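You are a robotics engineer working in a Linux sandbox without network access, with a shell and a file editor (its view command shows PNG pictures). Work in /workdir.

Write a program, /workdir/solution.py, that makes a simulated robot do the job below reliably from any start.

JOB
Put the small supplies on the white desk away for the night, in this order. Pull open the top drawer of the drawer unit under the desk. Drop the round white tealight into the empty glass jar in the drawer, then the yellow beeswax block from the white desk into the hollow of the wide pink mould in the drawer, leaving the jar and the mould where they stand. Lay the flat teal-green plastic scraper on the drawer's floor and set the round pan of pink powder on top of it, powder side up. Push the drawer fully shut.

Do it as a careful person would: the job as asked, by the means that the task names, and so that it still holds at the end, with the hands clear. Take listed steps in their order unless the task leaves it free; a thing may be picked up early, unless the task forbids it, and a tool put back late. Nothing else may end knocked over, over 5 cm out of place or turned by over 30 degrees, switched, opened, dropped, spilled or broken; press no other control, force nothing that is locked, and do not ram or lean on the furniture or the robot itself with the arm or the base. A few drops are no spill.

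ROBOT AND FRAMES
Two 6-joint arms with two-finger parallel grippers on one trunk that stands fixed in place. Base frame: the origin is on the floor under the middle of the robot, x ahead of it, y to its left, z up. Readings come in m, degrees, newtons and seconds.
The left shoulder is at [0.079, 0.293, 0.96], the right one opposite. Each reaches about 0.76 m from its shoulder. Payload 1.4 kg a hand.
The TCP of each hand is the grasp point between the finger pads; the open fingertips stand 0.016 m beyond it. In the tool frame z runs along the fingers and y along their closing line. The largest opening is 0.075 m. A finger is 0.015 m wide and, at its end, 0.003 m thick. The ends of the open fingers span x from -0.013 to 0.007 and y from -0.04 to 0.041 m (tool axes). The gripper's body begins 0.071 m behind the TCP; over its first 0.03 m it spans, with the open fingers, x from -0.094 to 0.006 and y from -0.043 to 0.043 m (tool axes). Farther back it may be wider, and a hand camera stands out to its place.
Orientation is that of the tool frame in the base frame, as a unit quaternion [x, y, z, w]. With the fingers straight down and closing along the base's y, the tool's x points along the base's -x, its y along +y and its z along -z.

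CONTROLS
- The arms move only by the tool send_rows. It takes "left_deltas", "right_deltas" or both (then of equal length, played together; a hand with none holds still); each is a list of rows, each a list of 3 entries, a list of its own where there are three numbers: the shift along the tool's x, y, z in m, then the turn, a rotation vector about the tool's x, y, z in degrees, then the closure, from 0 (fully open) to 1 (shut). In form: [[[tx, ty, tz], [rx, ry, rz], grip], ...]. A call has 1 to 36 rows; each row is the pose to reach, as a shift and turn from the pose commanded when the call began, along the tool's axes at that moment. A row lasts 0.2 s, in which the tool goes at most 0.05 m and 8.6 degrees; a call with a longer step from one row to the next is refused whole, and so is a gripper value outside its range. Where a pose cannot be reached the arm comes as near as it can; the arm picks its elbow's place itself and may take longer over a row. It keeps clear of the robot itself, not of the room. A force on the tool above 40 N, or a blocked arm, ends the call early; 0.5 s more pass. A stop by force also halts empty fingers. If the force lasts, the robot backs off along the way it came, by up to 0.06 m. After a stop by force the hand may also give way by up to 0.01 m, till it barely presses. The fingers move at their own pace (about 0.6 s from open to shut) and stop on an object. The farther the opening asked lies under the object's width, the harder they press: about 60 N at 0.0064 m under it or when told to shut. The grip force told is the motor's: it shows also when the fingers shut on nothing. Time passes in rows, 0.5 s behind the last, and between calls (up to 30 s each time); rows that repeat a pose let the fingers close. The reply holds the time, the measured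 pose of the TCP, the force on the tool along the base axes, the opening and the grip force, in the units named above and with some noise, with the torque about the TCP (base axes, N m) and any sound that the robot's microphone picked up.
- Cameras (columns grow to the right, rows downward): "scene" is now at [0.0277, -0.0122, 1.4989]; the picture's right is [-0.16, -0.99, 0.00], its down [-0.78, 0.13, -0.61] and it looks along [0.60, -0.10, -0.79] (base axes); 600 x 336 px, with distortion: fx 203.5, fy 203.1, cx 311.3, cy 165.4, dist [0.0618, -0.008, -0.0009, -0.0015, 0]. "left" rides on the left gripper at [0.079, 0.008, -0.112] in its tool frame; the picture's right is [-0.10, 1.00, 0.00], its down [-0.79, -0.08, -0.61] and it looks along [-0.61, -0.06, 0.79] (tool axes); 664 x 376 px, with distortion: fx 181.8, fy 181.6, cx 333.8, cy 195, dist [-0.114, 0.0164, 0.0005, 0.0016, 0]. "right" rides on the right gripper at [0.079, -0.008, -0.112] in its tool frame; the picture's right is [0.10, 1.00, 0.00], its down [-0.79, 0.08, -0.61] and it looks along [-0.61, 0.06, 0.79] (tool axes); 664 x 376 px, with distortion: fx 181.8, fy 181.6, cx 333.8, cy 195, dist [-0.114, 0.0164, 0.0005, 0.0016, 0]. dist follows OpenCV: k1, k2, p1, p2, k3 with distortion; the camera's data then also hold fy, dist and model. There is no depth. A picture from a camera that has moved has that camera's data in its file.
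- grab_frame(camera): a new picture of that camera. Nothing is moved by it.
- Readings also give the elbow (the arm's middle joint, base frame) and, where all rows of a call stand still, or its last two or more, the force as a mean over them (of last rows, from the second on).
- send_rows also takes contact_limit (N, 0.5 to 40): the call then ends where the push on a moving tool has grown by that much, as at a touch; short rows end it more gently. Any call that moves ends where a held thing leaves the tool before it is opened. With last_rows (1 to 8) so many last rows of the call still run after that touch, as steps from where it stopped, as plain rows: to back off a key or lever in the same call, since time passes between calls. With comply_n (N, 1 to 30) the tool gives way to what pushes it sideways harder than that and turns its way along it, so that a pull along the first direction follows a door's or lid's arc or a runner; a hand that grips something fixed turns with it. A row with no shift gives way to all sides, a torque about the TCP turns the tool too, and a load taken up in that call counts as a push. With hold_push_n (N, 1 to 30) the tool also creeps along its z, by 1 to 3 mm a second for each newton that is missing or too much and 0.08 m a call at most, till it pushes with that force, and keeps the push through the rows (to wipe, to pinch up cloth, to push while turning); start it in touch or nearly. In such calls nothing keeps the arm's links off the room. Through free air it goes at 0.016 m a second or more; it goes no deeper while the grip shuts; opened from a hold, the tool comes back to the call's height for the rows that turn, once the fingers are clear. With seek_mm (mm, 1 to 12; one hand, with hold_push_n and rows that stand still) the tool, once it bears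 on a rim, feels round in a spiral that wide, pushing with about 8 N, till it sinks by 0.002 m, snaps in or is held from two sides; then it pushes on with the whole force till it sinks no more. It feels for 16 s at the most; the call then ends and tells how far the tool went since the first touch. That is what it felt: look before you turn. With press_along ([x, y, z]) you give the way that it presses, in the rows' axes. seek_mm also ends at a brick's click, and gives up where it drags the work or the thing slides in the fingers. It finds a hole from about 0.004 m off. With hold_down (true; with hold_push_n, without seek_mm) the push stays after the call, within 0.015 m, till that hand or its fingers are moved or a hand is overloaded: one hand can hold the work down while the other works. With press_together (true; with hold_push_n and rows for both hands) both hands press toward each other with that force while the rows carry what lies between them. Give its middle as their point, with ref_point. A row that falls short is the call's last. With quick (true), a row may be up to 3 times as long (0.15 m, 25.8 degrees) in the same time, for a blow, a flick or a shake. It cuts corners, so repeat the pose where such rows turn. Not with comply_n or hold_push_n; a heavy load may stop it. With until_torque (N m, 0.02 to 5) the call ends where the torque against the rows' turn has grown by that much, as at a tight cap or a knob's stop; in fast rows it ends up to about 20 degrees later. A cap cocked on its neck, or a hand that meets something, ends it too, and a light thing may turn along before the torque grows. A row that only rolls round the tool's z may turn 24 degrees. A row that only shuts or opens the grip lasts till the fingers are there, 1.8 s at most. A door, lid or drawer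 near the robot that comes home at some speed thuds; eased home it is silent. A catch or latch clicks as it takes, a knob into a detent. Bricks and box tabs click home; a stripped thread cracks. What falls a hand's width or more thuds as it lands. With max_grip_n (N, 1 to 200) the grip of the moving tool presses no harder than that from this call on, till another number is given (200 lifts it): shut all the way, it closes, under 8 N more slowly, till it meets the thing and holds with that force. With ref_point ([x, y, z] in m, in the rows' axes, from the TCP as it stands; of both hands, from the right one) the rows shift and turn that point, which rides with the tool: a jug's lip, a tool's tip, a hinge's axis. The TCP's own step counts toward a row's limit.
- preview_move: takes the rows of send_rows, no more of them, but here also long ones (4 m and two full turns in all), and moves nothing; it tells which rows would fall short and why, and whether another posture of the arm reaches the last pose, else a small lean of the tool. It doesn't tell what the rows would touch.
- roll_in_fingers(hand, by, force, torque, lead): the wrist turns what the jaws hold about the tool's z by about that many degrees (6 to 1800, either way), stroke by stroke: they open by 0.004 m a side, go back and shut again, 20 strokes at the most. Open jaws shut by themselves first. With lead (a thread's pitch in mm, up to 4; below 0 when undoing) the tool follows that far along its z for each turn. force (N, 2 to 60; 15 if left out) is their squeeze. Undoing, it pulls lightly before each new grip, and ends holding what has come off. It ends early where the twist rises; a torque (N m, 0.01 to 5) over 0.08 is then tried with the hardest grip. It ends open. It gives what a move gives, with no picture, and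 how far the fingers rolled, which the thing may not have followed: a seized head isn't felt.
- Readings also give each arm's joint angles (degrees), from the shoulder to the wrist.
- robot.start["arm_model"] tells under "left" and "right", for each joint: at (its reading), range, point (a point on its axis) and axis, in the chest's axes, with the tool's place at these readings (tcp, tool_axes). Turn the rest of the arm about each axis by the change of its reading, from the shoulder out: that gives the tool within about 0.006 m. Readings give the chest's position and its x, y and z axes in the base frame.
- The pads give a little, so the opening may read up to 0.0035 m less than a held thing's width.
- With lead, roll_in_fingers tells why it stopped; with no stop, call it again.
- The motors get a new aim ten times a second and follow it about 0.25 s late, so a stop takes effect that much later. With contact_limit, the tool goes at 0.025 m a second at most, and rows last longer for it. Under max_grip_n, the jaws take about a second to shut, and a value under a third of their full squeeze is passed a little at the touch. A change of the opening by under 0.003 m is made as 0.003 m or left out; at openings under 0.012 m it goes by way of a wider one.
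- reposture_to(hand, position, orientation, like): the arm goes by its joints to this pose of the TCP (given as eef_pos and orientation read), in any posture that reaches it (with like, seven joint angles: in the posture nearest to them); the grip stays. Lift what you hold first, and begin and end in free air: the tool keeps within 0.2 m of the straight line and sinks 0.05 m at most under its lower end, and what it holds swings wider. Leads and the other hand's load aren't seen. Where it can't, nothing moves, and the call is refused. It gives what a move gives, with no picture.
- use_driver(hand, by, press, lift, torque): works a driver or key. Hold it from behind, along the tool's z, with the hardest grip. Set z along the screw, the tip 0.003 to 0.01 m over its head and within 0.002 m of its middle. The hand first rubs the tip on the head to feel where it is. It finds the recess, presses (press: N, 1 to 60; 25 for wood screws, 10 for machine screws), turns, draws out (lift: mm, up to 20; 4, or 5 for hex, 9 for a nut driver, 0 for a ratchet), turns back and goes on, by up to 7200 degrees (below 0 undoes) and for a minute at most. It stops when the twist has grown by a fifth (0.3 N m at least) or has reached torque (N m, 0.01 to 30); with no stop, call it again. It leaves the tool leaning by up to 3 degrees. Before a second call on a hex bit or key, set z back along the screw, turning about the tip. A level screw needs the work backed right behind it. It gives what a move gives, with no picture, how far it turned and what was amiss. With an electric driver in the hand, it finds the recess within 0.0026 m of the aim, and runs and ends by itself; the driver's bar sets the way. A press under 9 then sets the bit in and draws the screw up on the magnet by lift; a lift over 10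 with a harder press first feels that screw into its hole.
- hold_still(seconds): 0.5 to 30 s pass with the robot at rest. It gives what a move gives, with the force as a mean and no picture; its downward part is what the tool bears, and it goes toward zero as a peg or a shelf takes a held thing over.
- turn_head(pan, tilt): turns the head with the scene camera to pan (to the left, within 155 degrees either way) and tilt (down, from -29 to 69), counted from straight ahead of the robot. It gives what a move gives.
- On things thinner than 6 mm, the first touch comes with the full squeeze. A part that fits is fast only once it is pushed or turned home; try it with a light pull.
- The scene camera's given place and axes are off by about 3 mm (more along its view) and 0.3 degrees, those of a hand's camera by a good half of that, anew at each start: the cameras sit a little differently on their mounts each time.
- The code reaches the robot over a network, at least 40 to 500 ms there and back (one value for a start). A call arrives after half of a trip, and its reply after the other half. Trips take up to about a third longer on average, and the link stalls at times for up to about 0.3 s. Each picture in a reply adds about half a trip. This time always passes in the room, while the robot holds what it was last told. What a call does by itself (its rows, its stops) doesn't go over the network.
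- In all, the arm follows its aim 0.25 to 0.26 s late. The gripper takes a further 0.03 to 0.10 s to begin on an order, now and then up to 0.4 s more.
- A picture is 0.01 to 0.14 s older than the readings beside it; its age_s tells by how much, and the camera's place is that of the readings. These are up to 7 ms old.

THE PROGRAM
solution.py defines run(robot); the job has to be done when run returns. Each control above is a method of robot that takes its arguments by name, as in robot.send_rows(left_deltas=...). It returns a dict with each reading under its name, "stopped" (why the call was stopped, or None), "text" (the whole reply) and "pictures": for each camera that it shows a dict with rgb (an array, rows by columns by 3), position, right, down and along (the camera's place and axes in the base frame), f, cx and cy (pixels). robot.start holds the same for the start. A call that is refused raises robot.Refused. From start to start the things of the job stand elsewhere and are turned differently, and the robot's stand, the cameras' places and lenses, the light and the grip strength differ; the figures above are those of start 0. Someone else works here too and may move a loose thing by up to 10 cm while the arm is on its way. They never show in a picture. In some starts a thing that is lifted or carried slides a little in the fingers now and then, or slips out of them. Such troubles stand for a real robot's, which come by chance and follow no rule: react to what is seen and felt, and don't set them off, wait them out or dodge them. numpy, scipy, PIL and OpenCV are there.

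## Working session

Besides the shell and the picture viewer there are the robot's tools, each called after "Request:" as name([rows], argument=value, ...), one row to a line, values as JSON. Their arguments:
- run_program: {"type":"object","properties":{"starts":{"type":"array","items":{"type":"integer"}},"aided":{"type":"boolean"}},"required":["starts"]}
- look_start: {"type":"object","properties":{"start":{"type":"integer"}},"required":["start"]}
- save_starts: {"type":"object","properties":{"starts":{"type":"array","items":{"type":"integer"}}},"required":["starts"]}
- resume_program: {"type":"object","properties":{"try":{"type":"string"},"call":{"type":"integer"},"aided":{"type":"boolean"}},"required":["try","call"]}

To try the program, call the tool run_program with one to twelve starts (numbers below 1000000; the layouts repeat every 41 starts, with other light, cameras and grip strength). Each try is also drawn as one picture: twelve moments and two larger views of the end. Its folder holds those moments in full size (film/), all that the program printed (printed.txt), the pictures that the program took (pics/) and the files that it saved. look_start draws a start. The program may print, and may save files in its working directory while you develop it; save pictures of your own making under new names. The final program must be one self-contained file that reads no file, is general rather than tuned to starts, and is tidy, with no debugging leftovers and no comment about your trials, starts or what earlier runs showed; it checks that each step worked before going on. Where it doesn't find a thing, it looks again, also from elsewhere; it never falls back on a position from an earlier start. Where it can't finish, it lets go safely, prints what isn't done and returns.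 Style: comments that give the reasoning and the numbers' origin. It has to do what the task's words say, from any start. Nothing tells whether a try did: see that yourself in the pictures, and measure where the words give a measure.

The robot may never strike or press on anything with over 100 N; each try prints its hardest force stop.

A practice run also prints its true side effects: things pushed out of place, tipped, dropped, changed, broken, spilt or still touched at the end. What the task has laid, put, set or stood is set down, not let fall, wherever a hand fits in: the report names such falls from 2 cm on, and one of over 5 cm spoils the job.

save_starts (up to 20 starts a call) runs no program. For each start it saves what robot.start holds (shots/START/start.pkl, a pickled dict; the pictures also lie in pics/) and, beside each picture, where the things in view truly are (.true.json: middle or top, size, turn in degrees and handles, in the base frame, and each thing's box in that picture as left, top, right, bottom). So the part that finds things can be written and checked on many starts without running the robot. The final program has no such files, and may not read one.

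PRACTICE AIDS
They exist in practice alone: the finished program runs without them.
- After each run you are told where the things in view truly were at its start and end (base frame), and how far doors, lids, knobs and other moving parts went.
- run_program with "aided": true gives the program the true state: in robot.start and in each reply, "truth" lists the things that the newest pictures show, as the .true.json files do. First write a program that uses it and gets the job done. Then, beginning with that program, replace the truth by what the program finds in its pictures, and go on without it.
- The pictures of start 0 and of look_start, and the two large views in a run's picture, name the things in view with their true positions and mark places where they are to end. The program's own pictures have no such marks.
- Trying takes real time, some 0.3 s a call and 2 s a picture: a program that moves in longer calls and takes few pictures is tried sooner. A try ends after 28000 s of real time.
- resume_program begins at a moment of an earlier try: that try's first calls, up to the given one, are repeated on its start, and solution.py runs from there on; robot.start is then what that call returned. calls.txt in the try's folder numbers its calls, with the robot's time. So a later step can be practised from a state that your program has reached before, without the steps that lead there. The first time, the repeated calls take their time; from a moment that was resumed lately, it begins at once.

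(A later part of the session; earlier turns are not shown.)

View /tmp/o.png

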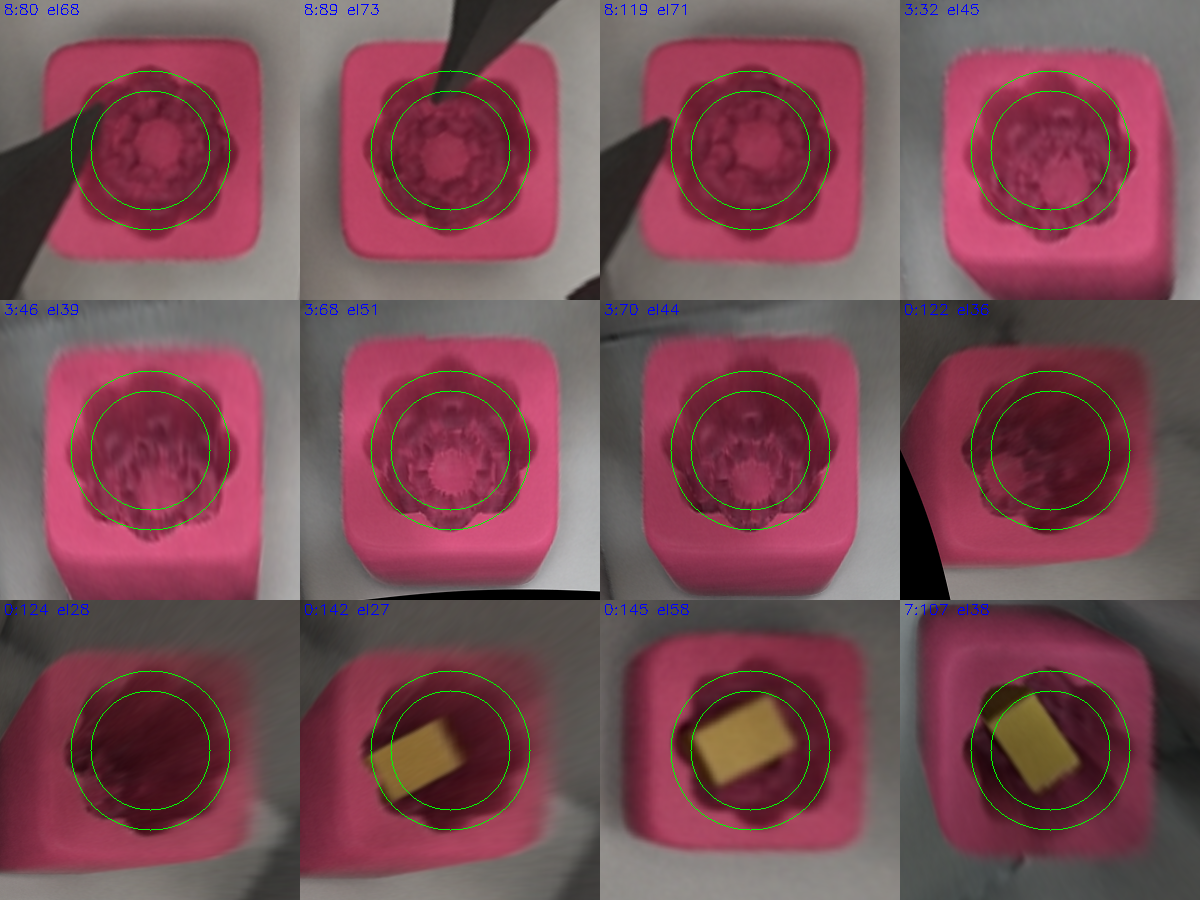

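```bash
cd /workdir && ls && wc -l src/* && cat build.sh
```

```text
__pycache__
build.sh
dev
kin0.py
pics
runs
shots
solution.py
src
start0
t.py
tab.py
     6 src/dev_a.py
    22 src/dev_b.py
    51 src/dev_log.py
   128 src/p1_kin.py
   157 src/p2_world.py
   271 src/p3_arm.py
   251 src/p4_view.py
   327 src/p5_find.py
   121 src/p6_drawer.py
   180 src/p7_plan.py
   452 src/p8_job.py
  1966 total
#!/bin/sh
# ./build.sh dev_a  -> development build;  ./build.sh  -> final program
cd /workdir
if [ -n "$1" ]; then cat src/p*.py src/dev_log.py src/$1.py > solution.py; else cat src/p*.py | grep -v '\.say(' > solution.py; fi
python3 -m py_compile solution.py
```

```bash
cd /workdir && cat src/p8*.py
```

```text
# --------------------------------------------------------------------- the job
GRIP_FORCE, HANDLE_FORCE, DRAG_FORCE = 25, 40, 4        # N
# From where the hand looks, one after the other, as (m above its goal, m ahead of it). With a load it
# looks from a little ahead, to see past that.
PICK_LOOKS = ((0.05, 0.0), (0.024, 0.0), (0.024, 0.0), (0.035, 0.01), (0.024, 0.0))
PLACE_LOOKS = ((0.085, 0.03), (0.05, 0.02), (0.065, 0.0), (0.04, 0.03), (0.1, 0.01))
# Places in the desk frame (a, u) from over which a hand sees all of the desk's strip and of the open drawer.
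TOUR = {DESK_TOP: ((-0.17, -0.1), (-0.17, 0.12), (-0.17, -0.35), (-0.28, 0.0), (-0.06, 0.0)),
        FLOOR_Z: ((0.15, 0.0), (0.35, 0.0), (0.25, 0.1), (0.25, -0.1), (0.06, 0.08), (0.06, -0.08))}


class Job:
    def __init__(self, robot):
        self.robot, self.world, self.rng = robot, World(), np.random.default_rng(0)
        self.arms = [Arm(robot, hand, self.world) for hand in SIDE]
        self.arms[0].other, self.arms[1].other = self.arms[::-1]
        self.sought = list(VESSELS + SUPPLIES)      # what is looked for in each picture
        # Things whose place is in doubt, each with where it should be looked for first.
        self.missing = dict.fromkeys(self.sought)

    # ---- moving about
    def park(self, *arms):
        for arm in arms or self.arms:
            if np.abs(arm.q - parked(arm.hand)).max() > 0.1:
                travel(arm, parked(arm.hand), self.rng)

    def go(self, arm, q):
        self.park(arm.other)
        travel(arm, q, self.rng)

    # ---- looking
    def head_view(self, target):
        self.park()
        sight = target - np.array(self.robot.start["pictures"]["scene"]["position"])
        pan, tilt = np.degrees([np.arctan2(sight[1], sight[0]), np.arctan2(-sight[2], np.hypot(*sight[:2]))])
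        self.robot.turn_head(pan=float(np.clip(pan, -100, 100)), tilt=float(np.clip(tilt, 0, 68)))
        view = View(self.robot.grab_frame(camera="scene")["pictures"]["scene"])
        view.hide_robot(self.arms)
        return view

    def hand_view(self, arm):
        return hand_view(arm, self.robot.grab_frame(camera=arm.hand)["pictures"][arm.hand])

    def levels(self, name):
        """What a thing may rest on."""
        if name in VESSELS:
            return [FLOOR_Z]
        return [DESK_TOP, FLOOR_Z] if name in self.missing else [self.world.things[name].pos[2]]

    def look(self, arm=None, target=None, ignore=()):
        """Look with a hand, or with the head at `target`, and note all that is seen. Gives the Sight,
        with the names of these things in `seen`."""
        world, view = self.world, self.hand_view(arm) if arm else self.head_view(target)
        if arm and arm.load:
            pos, rot = arm.pose()
            view.hide_hull(pos + (arm.load.middle + arm.load.shape) @ rot.T, grow=8)
            ignore = (arm.load.thing.name,)
        sight = Sight(view, world)
        levels = {name: self.levels(name) for name in self.sought if name not in ignore}
        things, rise = sight.survey(levels, 0.01 if arm else 0.0005)
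        sight.seen = set(things)
        if arm:
            things = self.align(arm, view, things, rise)
        world.things.update(things)
        for name, level in BYSTANDERS.items():
            thing = level in regions(world) and sight.bystander(name, level)
            if thing:
                world.things[name] = thing
        self.missing = {name: place for name, place in self.missing.items() if name not in things}
        self.robot.say("look", sight.seen, rise)
        return sight

    def align(self, arm, view, things, rise):
        """Where things seem to be up to 25 mm off their known places, it is the arm that is off its
        readings. Correct for that, and give those things that this view tells something new of."""
        ranges = {name: np.linalg.norm(thing.pos - view.pos) for name, thing in things.items()}
        gaps = {name: (self.world.things[name].pos - thing.pos) * [1, 1, 0] for name, thing in things.items()
                if name in self.world.things and name not in self.missing}
        weights = {name: (0.2 / ranges[name]) ** 2 for name, gap in gaps.items() if np.linalg.norm(gap) < 0.025}
        shift = sum(weight * gaps[name] for name, weight in weights.items()) / (sum(weights.values()) + 0.25) + rise * UP
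        shift = np.clip(arm.shift + shift, -0.022, 0.022) - arm.shift
        arm.shift, view.pos = arm.shift + shift, view.pos + shift
        for thing in things.values():
            thing.pos[:2] += shift[:2]
        return {name: thing for name, thing in things.items() if name not in weights or ranges[name] < 0.28}

    def look_from(self, target, ranges=(0.24, 0.2, 0.3, 0.36, 0.45), ignore=()):
        """Bring a hand's camera to where it sees `target`, and look; None if neither can."""
        arm, q = viewpoint(self.arms, target, ranges)
        if arm:
            arm.fingers(FULL_OPEN)
            self.go(arm, q)
        return arm and self.look(arm, ignore=ignore)

    def find_desk(self):
        """Turn the head until two views agree on where the desk is."""
        aims = [np.array([x, y, DESK_TOP]) for x, y in ((0.55, 0), (0.5, 0.3), (0.5, -0.3), (0.3, 0.5), (0.3, -0.5))]
        found = []
        while aims and len(found) < 6:
            desk = find_desk(self.head_view(aims.pop(0)))
            if desk is None:
                continue
            if any(np.linalg.norm(desk[0] - origin) < 0.03 and abs(wrap(desk[1] - heading)) < rad(2) for origin, heading in found):
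                self.world.origin, self.world.heading = desk
                self.robot.say("desk", desk)
                return
            found.append(desk)
            aims.insert(0, desk[0] + turn(2, desk[1]) @ [-0.12, 0.0, DESK_TOP])
        raise Trouble("the desk is not in sight")

    def locate(self, name):
        """If a thing is missing, look for it: where it was last, then with the head, then all over."""
        if name not in self.missing:
            return
        world, levels, near = self.world, self.levels(name), self.missing[name]
        if near is not None:
            self.look_from(near)
            levels.sort(key=lambda level: abs(level - near[2]))
        for ranges in ((0.26, 0.22, 0.32, 0.38, 0.45), (0.17, 0.2, 0.24, 0.3, 0.4)):
            for level in levels:
                if name in self.missing:
                    self.look(target=world.point(*TOUR[level][0], level))
                for place in TOUR[level]:
                    if name in self.missing:
                        self.look_from(world.point(*place, level), ranges)
        if name in self.missing:
            raise Trouble("the %s is nowhere to be seen" % name)

    def home_in(self, arm, name, aim, looks, skip, touch):
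        """Look at a thing from over the pose that `aim` makes of it, until two looks agree to 5 mm.
        Gives that pose, or None if the thing has gone or the plan no longer suits."""
        (pos, rot), readings = aim(), []
        planned = pos
        for count, look in enumerate(looks):
            if count:
                arm.move(self.look_spot(arm, pos, rot, look), rot)
            if name not in self.look(arm).seen:
                if readings or count == 0 and arm.load:
                    continue
                break
            pos, rot = aim()
            if np.linalg.norm(pos - planned) > 0.03 or not arm.can_reach(pos, rot, skip + LAYERS, touch):
                return None
            if any(np.linalg.norm(pos - arm.shift - reading) < 0.005 for reading in readings):
                return pos, rot
            readings.append(pos - arm.shift)
        self.missing[name] = self.world.things[name].pos
        return None

    def look_spot(self, arm, pos, rot, look):
        """The wanted place to look from, or else the nearest to it that is clear."""
        wanted = self.world.above(pos, look[0]) + look[1] * turn(2, heading_of(rot))[:, 0]
        spots = np.linspace(wanted, self.world.above(pos), 5)
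        gaps = arm.clearance(arm.solve(spots, rot), skip=LAYERS)
        return spots[np.minimum(gaps, 0.006).argmax()]

    # ---- the drawer
    def slide_drawer(self, goal):
        world, out = self.world, self.world.axes[:, 0]
        for _ in range(6):
            self.park()
            arm, pos, rot, stop = plan_slide(self.arms, world, goal)
            self.robot.say("slide", arm.hand, pos, rot[:, 2], stop)
            arm.fingers(DRAWER_JAW)
            self.go(arm, arm.solve(pos - STAND_OFF * rot[:, 2], rot))
            error = find_front(self.hand_view(arm), world)
            arm.shift[2] -= error[2]
            aim = pos + error * [1, 1, 0]
            arm.move(aim - 0.025 * rot[:, 2], rot)
            arm.settle(aim - 0.025 * rot[:, 2], rot, 0.003)
            arm.move(aim, rot, 0.06, free=False)
            arm.fingers(0, force=HANDLE_FORCE)
            self.robot.say("held", arm.width, error, arm.pose()[0] - aim)
            if abs(arm.width - BAR_WIDTH) < 0.004:
                self.haul(arm, rot, stop, stop == goal)
            arm.fingers(DRAWER_JAW)
            left_at = arm.pose()[0]
            arm.move(left_at - STAND_OFF * rot[:, 2], rot)
            # The bar should have stayed where the fingers left it.
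            drift = (find_front(self.hand_view(arm), world) + world.point(world.opening, 0, 0) + 0.002 * rot[:, 2] - left_at) @ out
            self.robot.say("drift", drift)
            if world.opening == goal and goal == 0 and drift > 0.015:
                world.slide_to(drift)
            if world.opening == goal:
                return
        raise Trouble("the drawer does not go all the way")

    def haul(self, arm, rot, stop, to_end):
        """Take the drawer, held by its bar, to the opening `stop`. Its friction holds the soft arm back
        by some 25 mm, so toward its end the command is edged on until the hand goes no farther."""
        world = self.world
        first, way = arm.pose()[0], np.sign(stop - world.opening) * world.axes[:, 0]
        arm.move(first + abs(stop - world.opening) * way, rot, 0.1, free=False)
        stalls = 0
        for _ in range(10 if to_end else 0):
            before = arm.pos
            went_on = arm.nudge(0.01 * way) and (arm.pos - before) @ way > 0.004
            stalls = 0 if went_on else stalls + 1
            if stalls == 2:
                break
        if abs(arm.width - BAR_WIDTH) > 0.004:
            raise Trouble("the drawer's handle slipped out of the fingers")
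        # Under this load the readings run some 8 mm ahead of the hand.
        reached = world.opening + (arm.pose()[0] - first - 0.008 * way) @ world.axes[:, 0]
        world.slide_to(stop if stalls == 2 and abs(reached - stop) < 0.035 else np.clip(reached, 0.013, TRAVEL - 0.013))
        self.robot.say("opening", world.opening, reached, stalls, arm.width)
        arm.move(arm.pose()[0] - 0.003 * way, rot, free=False)      # ease off before letting go

    def open_drawer(self):
        self.park()
        self.find_desk()
        self.look(target=self.world.point(-0.15, -0.1, DESK_TOP))
        self.slide_drawer(TRAVEL)
        self.look(target=self.world.point(0.2, 0.0, FLOOR_Z))
        # The robot's stand and the desk hide part of the drawer from the head.
        for place in TOUR[FLOOR_Z][:2]:
            self.look_from(self.world.point(*place, FLOOR_Z), (0.3, 0.26, 0.36, 0.45))
        for name in VESSELS:
            self.locate(name)

    def shut_drawer(self):
        self.slide_drawer(0.0)
        self.park()

    # ---- moving things
    def put(self, name):
        """Bring a thing home, in as many moves as it takes."""
        staged = False
        for _ in range(14):
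            for needed in (TARGET.get(name), name):
                self.locate(needed)
            thing = self.world.things[name]
            move = plan_move(self.arms, self.world, thing, staged)
            if move is None:
                self.drag(thing)
                continue
            self.robot.say("move", name, move.arm.hand, np.degrees([move.tilt, move.end_tilt, move.heading, move.end_heading]), move.foot, move.final)
            try:
                move = self.pick(move) and self.deliver(move)
                staged = staged or bool(move)
                maybe_home = move and move.final
            except Slipped:
                self.robot.say("SLIPPED")
                maybe_home = self.recover(move.arm, name)
            if maybe_home and self.is_home(move.arm, name):
                if name != "scraper":
                    self.sought.remove(name)
                    self.world.things.pop(name, None)
                return
        raise Trouble("the %s could not be put in its place" % name)

    def pick(self, move):
        """Take the thing and lift it. False if it was not where it was expected or was not caught."""
        arm, name = move.arm, move.thing.name

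        def aim():
            thing = self.world.things[name]
            turned = 0 if thing.round else wrap(thing.yaw - move.thing.yaw, np.pi)
            return grasp(thing, thing.pos, move.heading + turned, move.tilt)

        pos, rot = aim()
        across = move.thing.round or abs(np.sin(move.heading - move.thing.yaw)) < 0.5
        width = move.thing.width if across else move.thing.length
        jaws = np.linspace(FULL_OPEN, width + 0.014, 4)         # the widest that the neighbours allow
        gaps = [min(arm.clearance(arm.solve(pos, rot), jaw, (name,) + LAYERS, SUPPORTS), 0.006) for jaw in jaws]
        arm.fingers(jaws[np.argmax(gaps)])
        self.go(arm, arm.solve(self.world.above(pos), rot))
        found = self.home_in(arm, name, aim, PICK_LOOKS, (name,), SUPPORTS)
        if found is None:
            self.back_off(arm)
            return False
        pos, rot = found
        self.lower(arm, pos, rot, feel=TIP_HEIGHT[name] == 0)
        arm.fingers(0, force=GRIP_FORCE)
        self.robot.say("grip", arm.width, width, arm.pose()[0] - pos)
        # The block may have fallen on its side.
        if abs(arm.width - width) < 0.005 or name == "block" and arm.width > 0.012:
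            move.thing, move.heading = self.world.things.pop(name), heading_of(rot)
            arm.load = Load(move.thing, arm)
        else:
            arm.fingers(jaws[np.argmax(gaps)])
        arm.move(self.world.above(pos), rot)
        return arm.load is not None

    def lower(self, arm, pos, rot, feel):
        """Come down to a pose by sight, or for the last 4 mm by `feel`, to where the hand is borne."""
        arm.move(self.world.above(pos, 0.008), rot, 0.05)
        arm.settle(self.world.above(pos, 0.008), rot, 0.002)
        arm.settle(pos + (0.004 if feel else 0.0) * UP, rot)
        if feel:
            met = arm.bear_down(0.025)
            self.robot.say("borne", met, arm.pose()[0] - pos)

    def back_off(self, arm):
        """Rise out of the layers of things, if there is room."""
        pos, rot = arm.pose()
        spot = self.world.above(pos - 0.025 * UP)
        if arm.clearance(arm.q) < 0.008 and arm.clearance(arm.solve(spot, rot), skip=LAYERS) > 0:
            arm.move(spot, rot)

    def deliver(self, move):
        """Set the load down as planned, or as planned anew if things have moved. If its place cannot be
        found, it goes back to where it was. Gives the move that was made."""
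        for _ in range(3):
            if self.place(move):
                return move
            self.back_off(move.arm)
            if TARGET.get(move.thing.name) in self.missing:
                break
            move = plan_move(self.arms, self.world, move.thing, True, move) or move
        return self.put_back(move.arm)

    def put_back(self, arm):
        load = arm.load
        move = Move(arm, load.thing, load.tilt, load.heading, load.thing.pos, load.tilt, load.heading, False)
        self.place(move, anyhow=True)
        return move

    def place(self, move, anyhow=False):
        """Carry the load to the move's end and let go. False, with the load still held, if that place
        turns out to be elsewhere or taken."""
        arm, thing, world = move.arm, move.thing, self.world
        target = TARGET.get(thing.name) if move.final else None
        skip, touch = home(world, thing)[1:] if move.final else ((), SUPPORTS)

        def aim():
            foot = home(world, thing)[0][0] if target else move.foot
            pos, rot = grasp(thing, foot, move.end_heading, move.end_tilt)
            pos[:2] = (foot - rot @ arm.load.middle)[:2]
            if thing.name == "block":   # the lower end of a leaning block hangs deeper
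                pos[2] += thing.length / 2 * np.sin(abs(move.end_tilt - move.tilt))
            return pos, rot

        pos, rot = aim()
        spot = self.look_spot(arm, pos, rot, PLACE_LOOKS[0]) if move.final else world.above(pos)
        carry(arm, spot, move.end_heading, move.end_tilt, self.rng)
        if target:
            found = self.home_in(arm, target, aim, PLACE_LOOKS, skip, touch)
            if found is None:
                return False
            pos, rot = found
        else:
            self.look(arm)
            if not anyhow and (room_at(world, thing, move.foot) < 0.003 or not arm.can_reach(pos, rot, LAYERS, touch)):
                return False
        arm.move(world.above(pos, 0.025), rot)
        self.lower(arm, pos, rot, feel=target is None)
        self.robot.say("release", arm.width, arm.pose()[0] - pos)
        arm.load = None
        # The jar's mouth leaves the fingers 4 mm on either side.
        arm.fingers(arm.width + (0.007 if target == "jar" else 0.014))
        foot = home(world, thing)[0][0] if target else move.foot
        self.missing[thing.name] = foot
        if not target:
            world.things[thing.name] = Thing(thing.name, foot, thing.yaw + move.end_heading - move.heading)
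        arm.move(self.world.above(pos), rot)
        arm.fingers(FULL_OPEN)
        if not move.final:
            self.look(arm)
        return True

    def recover(self, arm, name):
        """After a slip: note where to look for the thing. True if it may have fallen into its vessel."""
        arm.fingers(FULL_OPEN)
        pos = arm.pose()[0]
        over_desk = self.world.local(pos)[0] < DESK_EDGE and pos[2] > DESK_TOP
        self.missing[name] = np.r_[pos[:2], DESK_TOP if over_desk else FLOOR_Z]
        self.back_off(arm)
        return TARGET.get(name) in VESSELS and np.linalg.norm((self.world.things[TARGET[name]].pos - pos)[:2]) < 0.06

    def is_home(self, arm, name):
        """Whether a look shows the thing in its place: from where the hand is, or else from elsewhere."""
        world = self.world
        place = world.things[TARGET.get(name, name)].pos
        ignore = ("pan", "scraper") if name == "pan" else ()      # stacked, they would mislead
        for count, ranges in enumerate((None, (0.2, 0.24, 0.3, 0.36), (0.3, 0.36, 0.45), (0.15, 0.18, 0.22))):
            sight = self.look_from(place + 0.03 * UP, ranges, ignore) if ranges else self.look(arm, ignore=ignore)
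            if sight is None:
                continue
            if name == "tealight":
                # Once three looks have not shown it beside the jar, a weaker sign will do.
                self.robot.say("in jar", sight.wax_in(world.things["jar"]))
                there = name in self.missing and sight.wax_in(world.things["jar"]) > (0.36 if count < 2 else 0.2)
            elif name == "block":       # most of it shows within the hollow's rim
                mould = world.things["mould"]
                shown = (sight.coloured(name) & sight.cover(mould.pos + circle(0.042, mould.height))).sum()
                whole = sight.cover(mould.pos + 0.015 * UP + SHAPE[name]).sum()
                self.robot.say("in mould", shown, whole)
                there = shown > max(0.55 * whole, 30)
            elif name == "scraper":
                there = name in sight.seen and world.in_drawer(world.things[name].pos)
            else:                       # the pan's middle is over the scraper's flat part
                scraper = world.things["scraper"]
                fit = sight.find(name, FLOOR_Z + scraper.height)
                top = None if fit is None else fit[:3] + SIZE[name][2] * UP
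                off = 1.0 if fit is None else np.linalg.norm(
                    (sight.view.meet(sight.view.project(top), FLOOR_Z + scraper.height + SIZE[name][2]) - scraper.pos)[:2])
                self.robot.say("on scraper", off)
                there = off < 0.013
            if there:
                self.missing.pop(name, None)
                return True
        return False

    def drag(self, thing):
        """Draw a thing nearer under the shut fingertips."""
        arm, planned, rot, shift = plan_drag(self.arms, self.world, thing)
        self.robot.say("drag", thing.name, arm.hand, planned, rot[:, 2], shift)
        arm.fingers(0.0)
        self.go(arm, arm.solve(self.world.above(planned), rot))
        found = self.home_in(arm, thing.name, lambda: (planned + self.world.things[thing.name].pos - thing.pos, rot),
                             PICK_LOOKS, (thing.name,), SUPPORTS)
        if found is None:
            return self.back_off(arm)
        self.lower(arm, found[0], rot, feel=True)
        arm.move(np.r_[(found[0] + shift)[:2], arm.pose()[0][2]], rot, 0.06, free=False, press=DRAG_FORCE)
        thing = self.world.things[thing.name]
        thing.pos = self.missing[thing.name] = thing.pos + shift
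        arm.move(self.world.above(arm.pose()[0]), rot)
        self.look(arm)

    def let_go(self):
        """After a failure: put a load back where it was, or else down where the hand is, and stand clear."""
        def release():
            if arm.load:
                arm.bear_down(0.3)
            arm.load = None
            arm.fingers(arm.width + 0.02)

        for arm in self.arms if self.world.origin is not None else ():
            for attempt in (lambda: arm.load and self.put_back(arm), release, lambda: self.back_off(arm), lambda: self.park(arm)):
                try:
                    attempt()
                except (Trouble, Slipped, self.robot.Refused):
                    continue


def run(robot):
    job = Job(robot)
    steps = [("pull the drawer open", job.open_drawer),
             ("drop the tealight into the jar", lambda: job.put("tealight")),
             ("drop the beeswax block into the mould", lambda: job.put("block")),
             ("lay the scraper in the drawer", lambda: job.put("scraper")),
             ("set the pan on the scraper", lambda: job.put("pan")),
             ("push the drawer shut", job.shut_drawer)]
    for index, (_, step) in enumerate(steps):
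        try:
            step()
        except (Trouble, robot.Refused) as trouble:
            job.let_go()
            print("Stopped because %s. Not done: %s." % (trouble, "; ".join(text for text, _ in steps[index:])))
            return
```

```bash
cd /workdir && cat src/p1_kin.py src/p2_world.py
```

```text
import numpy as np
import cv2
from scipy.ndimage import gaussian_filter, gaussian_filter1d, map_coordinates
from scipy.spatial.transform import Rotation

UP = np.array([0.0, 0.0, 1.0])
rad = np.radians


class Trouble(Exception):
    """A step that cannot be finished; the text says why."""


class Slipped(Exception):
    """What a hand carried is no longer in it."""


# ---------------------------------------------------------------- kinematics
# Link lengths are those of robot.start["arm_model"], brought to its zero posture. Joints are
# signed so that both arms share one model: azimuth, shoulder, elbow, wrist pitch, yaw and roll.
SIDE = {"left": 1.0, "right": -1.0}
UPPER, FORE, FORE_RISE, WRIST = 0.264, 0.245, 0.06, 0.074
WRIST_TO_TCP = np.array([0.044, 0.0, 0.1663])          # tool axes
LINK_TO_TOOL = np.array([[0, 0, 1.0], [0, 1, 0], [-1, 0, 0]])
# The joints' ranges less 3 degrees; the elbow stays 8 degrees short of straight (13.8).
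Q_LOW = rad([-140, -60, 22, -85, -80, -115])
Q_HIGH = rad([140, 115, 168, 85, 80, 115])


def turn(axis, angle):
    """Rotation matrices about x (0), y (1) or z (2), for any array of angles."""
    c, s = np.cos(angle), np.sin(angle)
    i, j = (axis + 1) % 3, (axis + 2) % 3
    m = np.zeros(np.shape(angle) + (3, 3))
    m[..., axis, axis] = 1
    m[..., i, i] = m[..., j, j] = c
    m[..., j, i], m[..., i, j] = s, -s
    return m


def unit(v):
    return v / np.maximum(np.linalg.norm(v, axis=-1, keepdims=True), 1e-12)


def wrap(angle, period=2 * np.pi):
    return (angle + period / 2) % period - period / 2


def apply(rot, v):
    return (rot @ np.asarray(v, float)[..., None])[..., 0]


def combos(*axes):
    """All combinations of the given values, as flat arrays."""
    return [g.ravel() for g in np.meshgrid(*axes, indexing="ij")]


def mount(hand):
    return np.array([0.06, 0.3 * SIDE[hand], 0.96])


def tool_axes(azimuth, pitch, yaw, roll):
    return turn(2, azimuth) @ turn(1, pitch) @ turn(2, yaw) @ turn(0, roll) @ LINK_TO_TOOL


def tool_angles(q):
    """The four angles that make up the tool's orientation."""
    return np.stack([q[..., 0], q[..., 1:4].sum(-1) - np.pi / 2, q[..., 4], q[..., 5]], -1)


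def forward(hand, q):
    """TCP, tool axes and points along the links (shoulder, elbow, the forearm's root, wrist
    pitch joint, wrist centre, wrist yaw motor)."""
    base = turn(2, q[..., 0])
    upper = base @ turn(1, q[..., 1])
    fore = upper @ turn(1, q[..., 2] - np.pi / 2)
    link = fore @ turn(1, q[..., 3])
    shoulder = mount(hand) + 0.02 * base[..., 0]
    elbow = shoulder + UPPER * upper[..., 2]
    root = elbow + FORE_RISE * fore[..., 2]
    pitch = root + FORE * fore[..., 0]
    wrist = pitch + WRIST * link[..., 0]
    rot = link @ turn(2, q[..., 4]) @ turn(0, q[..., 5]) @ LINK_TO_TOOL
    points = np.stack([shoulder, elbow, root, pitch, wrist, wrist + 0.052 * link[..., 2]], -2)
    return wrist + rot @ WRIST_TO_TCP, rot, points


def wrist_angles(hand, pos, rot):
    wrist = pos - rot @ WRIST_TO_TCP - mount(hand)
    azimuth = np.arctan2(wrist[..., 1], wrist[..., 0])
    m = turn(2, -azimuth) @ rot @ LINK_TO_TOOL.T
    return wrist, np.stack([azimuth, np.arctan2(-m[..., 2, 0], m[..., 0, 0]),
                            np.arcsin(np.clip(m[..., 1, 0], -1, 1)),
                            np.arctan2(-m[..., 1, 2], m[..., 1, 1])], -1)


def inverse(hand, pos, rot):
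    """Joint angles, elbow up. Beyond the reach the elbow reads straight, which is out of range."""
    wrist, angles = wrist_angles(hand, pos, rot)
    azimuth, pitch, yaw, roll = np.moveaxis(angles, -1, 0)
    r = np.hypot(wrist[..., 0], wrist[..., 1]) - 0.02 - WRIST * np.cos(pitch)
    z = wrist[..., 2] + WRIST * np.sin(pitch)
    fore = np.hypot(FORE, FORE_RISE)
    bend = np.arccos(np.clip((r * r + z * z - UPPER ** 2 - fore ** 2) / (2 * UPPER * fore), -1, 1))
    shoulder = np.arctan2(r, z) - np.arctan2(fore * np.sin(bend), UPPER + fore * np.cos(bend))
    elbow = bend + np.arctan2(FORE_RISE, FORE)
    return np.stack([azimuth, shoulder, elbow, pitch - shoulder - elbow + np.pi / 2, yaw, roll], -1)


def slack(q):
    """How far the tightest joint is from its end; negative when out of range."""
    return np.minimum(q - Q_LOW, Q_HIGH - q).min(-1)


def pointing(yaw, tilt):
    """Tool axes with a level closing line. The camera is on the side opposite to the heading
    `yaw`; a positive tilt swings the fingers toward that heading and lowers the camera."""
    return turn(2, yaw) @ turn(1, -np.asarray(tilt)) @ np.diag([-1.0, 1.0, -1.0])


def heading_of(rot):
    return np.arctan2(-rot[0, 1], rot[1, 1])


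def tilt_of(rot):
    return np.arctan2(-rot[2, 0], -rot[2, 2])


# ------------------------------------------------------------------ the room
# The furniture was measured in calibrated pictures. Its place and heading are found anew at
# every start. The desk frame has its origin on the floor under the shut top handle, with `a`
# the way the drawer opens, `u` along the desk's edge (toward its free end) and z up.
DESK_TOP, DESK_EDGE, DESK_END, DESK_START = 0.75, -0.002, 0.236, -0.98
CLEAR_DEPTH = 0.34                  # the strip in front of the cord, where the supplies lie
TRAVEL = 0.535                      # of the drawer
BAR_Z, BAR_WIDTH = 0.57, 0.012      # the handle
PANEL_FACE, PANEL_BACK, PANEL_FOOT, PANEL_TOP, PANEL_HALF = -0.04, -0.058, 0.504, 0.637, 0.2
FLOOR_Z, WALL_TOP, INNER_HALF, INNER_FRONT, INNER_BACK = 0.537, 0.608, 0.16, -0.068, -0.614
# Length, width, height and corner radius of the loose things.
SIZE = {"tealight": (0.038, 0.038, 0.017, 0.019), "block": (0.045, 0.03, 0.016, 0.002),
        "scraper": (0.075, 0.05, 0.007, 0.005), "pan": (0.05, 0.05, 0.012, 0.025),
        "jar": (0.063, 0.063, 0.068, 0.0315), "mould": (0.11, 0.11, 0.035, 0.015)}
SUPPLIES, VESSELS = ("tealight", "block", "scraper", "pan"), ("jar", "mould")
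BYSTANDERS = {"roller": DESK_TOP, "pegs": FLOOR_Z}      # a red tape roller and wooden pegs, and what they lie on
# Two layers, over the desk and in the drawer, hold the loose things wherever someone has moved them.
LAYERS = ("desk_layer", "drawer_layer")

# The hand as spheres (x, y, z, radius in tool axes), from pictures of it. A finger is a triangular
# plate that thickens from 3 mm at the tip to 24 mm at the root; its y counts from the pad.
TIP = 0.016
FINGER = np.array([[0.004, 0.002, 0.014, 0.002], [-0.004, 0.002, 0.014, 0.002],
                   [0.002, 0.005, -0.004, 0.005], [-0.017, 0.005, -0.004, 0.005],
                   [-0.001, 0.008, -0.026, 0.008], [-0.034, 0.008, -0.026, 0.008],
                   [-0.004, 0.012, -0.05, 0.012], [-0.045, 0.012, -0.05, 0.012],
                   [-0.083, 0.012, -0.062, 0.012]])
BODY = np.array([[x, y, -0.074, 0.014] for x in (-0.082, -0.044, -0.006) for y in (-0.032, 0, 0.032)]
                + [[-0.044, 0, z, 0.034] for z in (-0.105, -0.135, -0.17)]
                + [[-0.085, 0, -0.1, 0.016], [0.01, 0, -0.122, 0.012], [0.045, 0, -0.122, 0.012]])
CAMERA_BALL = np.array([0.086, 0.008, -0.121, 0.018])
SIGHT = np.array([-0.26, 0.0, 0.966])   # a line of sight that passes well clear of the fingertips
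TIPS = 8                            # the first spheres of a hand are those of its fingertips
# The arm as spheres: between which two points of forward(), how far along, and the radius.
LINKS = np.array([[5, 5, 0, 0.043], [3, 4, 0.5, 0.04], [3, 3, 0, 0.045], [2, 3, 0.8, 0.038],
                  [2, 3, 0.6, 0.038], [2, 3, 0.4, 0.038], [2, 3, 0.2, 0.04], [2, 2, 0, 0.045],
                  [1, 1, 0, 0.05], [0, 1, 0.75, 0.04]])


def rounded(length, width, corner, z, shift=0.0):
    """Points round a level rectangle with round corners; a circle if they are as large as can be."""
    angles = rad(np.arange(0, 360, 10) + 5)
    c, s = np.cos(angles), np.sin(angles)
    return np.stack([shift + np.sign(c) * (length / 2 - corner) + corner * c,
                     np.sign(s) * (width / 2 - corner) + corner * s, np.full(len(c), z)], 1)


def circle(radius, z):
    return rounded(2 * radius, 2 * radius, radius, z)


class Thing:
    """A loose thing: the middle of its foot (base frame) and the heading of its long side."""

    def __init__(self, name, pos, yaw=0.0, size=None):
        self.name, self.pos, self.yaw = name, np.array(pos, float), float(yaw)
        self.length, self.width, self.height, self.corner = size or SIZE[name]
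        self.round = self.width == 2 * self.corner

    def outline(self, margin=0.0):
        """Points round its foot and its top, widened by a margin."""
        rings = [rounded(self.length + 2 * margin, self.width + 2 * margin, self.corner + margin, z)[1::3]
                 for z in (0.0, self.height)]
        return self.pos + np.vstack(rings) @ turn(2, self.yaw).T

    def solid(self):
        return (*self.pos[:2], self.yaw, self.length / 2, self.width / 2, self.corner,
                self.pos[2], self.pos[2] + self.height)


def distance(points, solid):
    """Signed distance to an upright prism (x, y, yaw, half length, half width, corner radius,
    bottom, top)."""
    x, y, yaw, half_l, half_w, corner, low, high = solid
    dx, dy, c, s = points[..., 0] - x, points[..., 1] - y, np.cos(yaw), np.sin(yaw)
    a = np.abs(c * dx + s * dy) - (half_l - corner)
    b = np.abs(c * dy - s * dx) - (half_w - corner)
    flat = np.sqrt(np.maximum(a, 0) ** 2 + np.maximum(b, 0) ** 2) + np.minimum(np.maximum(a, b), 0) - corner
    tall = np.maximum(low - points[..., 2], points[..., 2] - high)
    return np.sqrt(np.maximum(flat, 0) ** 2 + np.maximum(tall, 0) ** 2) + np.minimum(np.maximum(flat, tall), 0)


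class World:
    """What is known of the room."""

    def __init__(self):
        self.origin, self.heading = None, 0.0
        self.opening = 0.0
        self.things = {}

    @property
    def axes(self):
        return turn(2, self.heading)

    def point(self, a, u, z):
        return self.origin + np.stack(np.broadcast_arrays(a, u, z), -1) @ self.axes.T

    def local(self, points):
        return (points - self.origin) @ self.axes

    def box(self, a0, a1, u0, u1, z0, z1):
        x, y, _ = self.point((a0 + a1) / 2, (u0 + u1) / 2, 0.0)
        return x, y, self.heading, (a1 - a0) / 2, (u1 - u0) / 2, 0.0, z0, z1

    def in_drawer(self, pos):
        return pos[2] < PANEL_TOP

    def above(self, pos, rise=None):
        """The hand's way to and from a pose: its point `rise` higher, or else its end, which is 50 mm
        higher and has the fingertips and what they hold clear of the drawer's layer. From the back of
        the drawer it slants out from under the desk."""
        whole = np.maximum(0.05, WALL_TOP + TIP + 0.015 - pos[..., 2:])
        outward = np.clip(0.6 * (0.1 - self.local(pos)[..., :1]), 0, 0.045) * (pos[..., 2:] < 0.7)
        return pos + (whole if rise is None else rise) * (UP + outward / whole * self.axes[:, 0])

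    def overhang(self, points):
        """How far points are from being well over the desk or the open drawer."""
        flat = points * [1, 1, 0]
        return np.maximum(0, np.minimum(
            distance(flat, self.box(-CLEAR_DEPTH, -0.04, DESK_START, DESK_END - 0.04, -1, 1)),
            distance(flat, self.box(-0.1, self.opening + INNER_FRONT - 0.04, -0.11, 0.11, -1, 1))))

    def slide_to(self, opening):
        """Note the drawer's new opening; what stands in it rides along."""
        for thing in self.things.values():
            if self.in_drawer(thing.pos):
                thing.pos = thing.pos + (opening - self.opening) * self.axes[:, 0]
        self.opening = opening

    def solids(self, skip=()):
        """The obstacles by name: the robot's own stand, the furniture and the loose things."""
        found = {"platform": (0.04, 0, 0, 0.115, 0.41, 0, 0.865, 0.9),
                 "column": (0, 0, 0, 0.07, 0.07, 0.07, 0, 1.6)}
        if self.origin is not None:
            s = self.opening
            found.update(
                desk=self.box(-1.0, DESK_EDGE, -1.6, DESK_END, 0.725, DESK_TOP),
                desk_layer=self.box(-CLEAR_DEPTH, DESK_EDGE, -0.6, DESK_END, DESK_TOP, DESK_TOP + 0.018),
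                cord=self.box(-0.39, -CLEAR_DEPTH, -0.5, 0.2, DESK_TOP, 0.76),
                clutter=self.box(-1.0, -0.385, -1.6, DESK_END, DESK_TOP, 0.875),
                shelf=self.box(-1.0, -0.68, -1.6, 0.0, DESK_TOP, 1.25),
                side_desk=self.box(-0.33, 1.2, -1.6, DESK_START, 0.0, 0.9),
                unit=self.box(-0.7, PANEL_FACE, -0.205, DESK_END, 0.0, 0.65),
                low_handle=self.box(PANEL_FACE, 0.006, -0.085, 0.085, 0.39, 0.42),
                panel=self.box(s + PANEL_BACK, s + PANEL_FACE, -PANEL_HALF, PANEL_HALF, PANEL_FOOT, PANEL_TOP),
                handle=self.box(s + PANEL_FACE, s + 0.006, -0.085, 0.085, BAR_Z - 0.006, BAR_Z + 0.006))
            if s > 0.02:
                found.update(
                    floor=self.box(PANEL_FACE, s + PANEL_FACE, -0.175, 0.175, 0.51, FLOOR_Z),
                    drawer_layer=self.box(PANEL_FACE, s + INNER_FRONT, -INNER_HALF, INNER_HALF, FLOOR_Z, WALL_TOP),
                    front_wall=self.box(s + INNER_FRONT, s + PANEL_BACK, -0.175, 0.175, 0.51, WALL_TOP),
                    near_wall=self.box(PANEL_FACE, s + PANEL_FACE, -0.175, -INNER_HALF, 0.51, WALL_TOP),
                    far_wall=self.box(PANEL_FACE, s + PANEL_FACE, INNER_HALF, 0.175, 0.51, WALL_TOP))
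        found.update({name: thing.solid() for name, thing in self.things.items()})
        return {name: solid for name, solid in found.items() if name not in skip}
```

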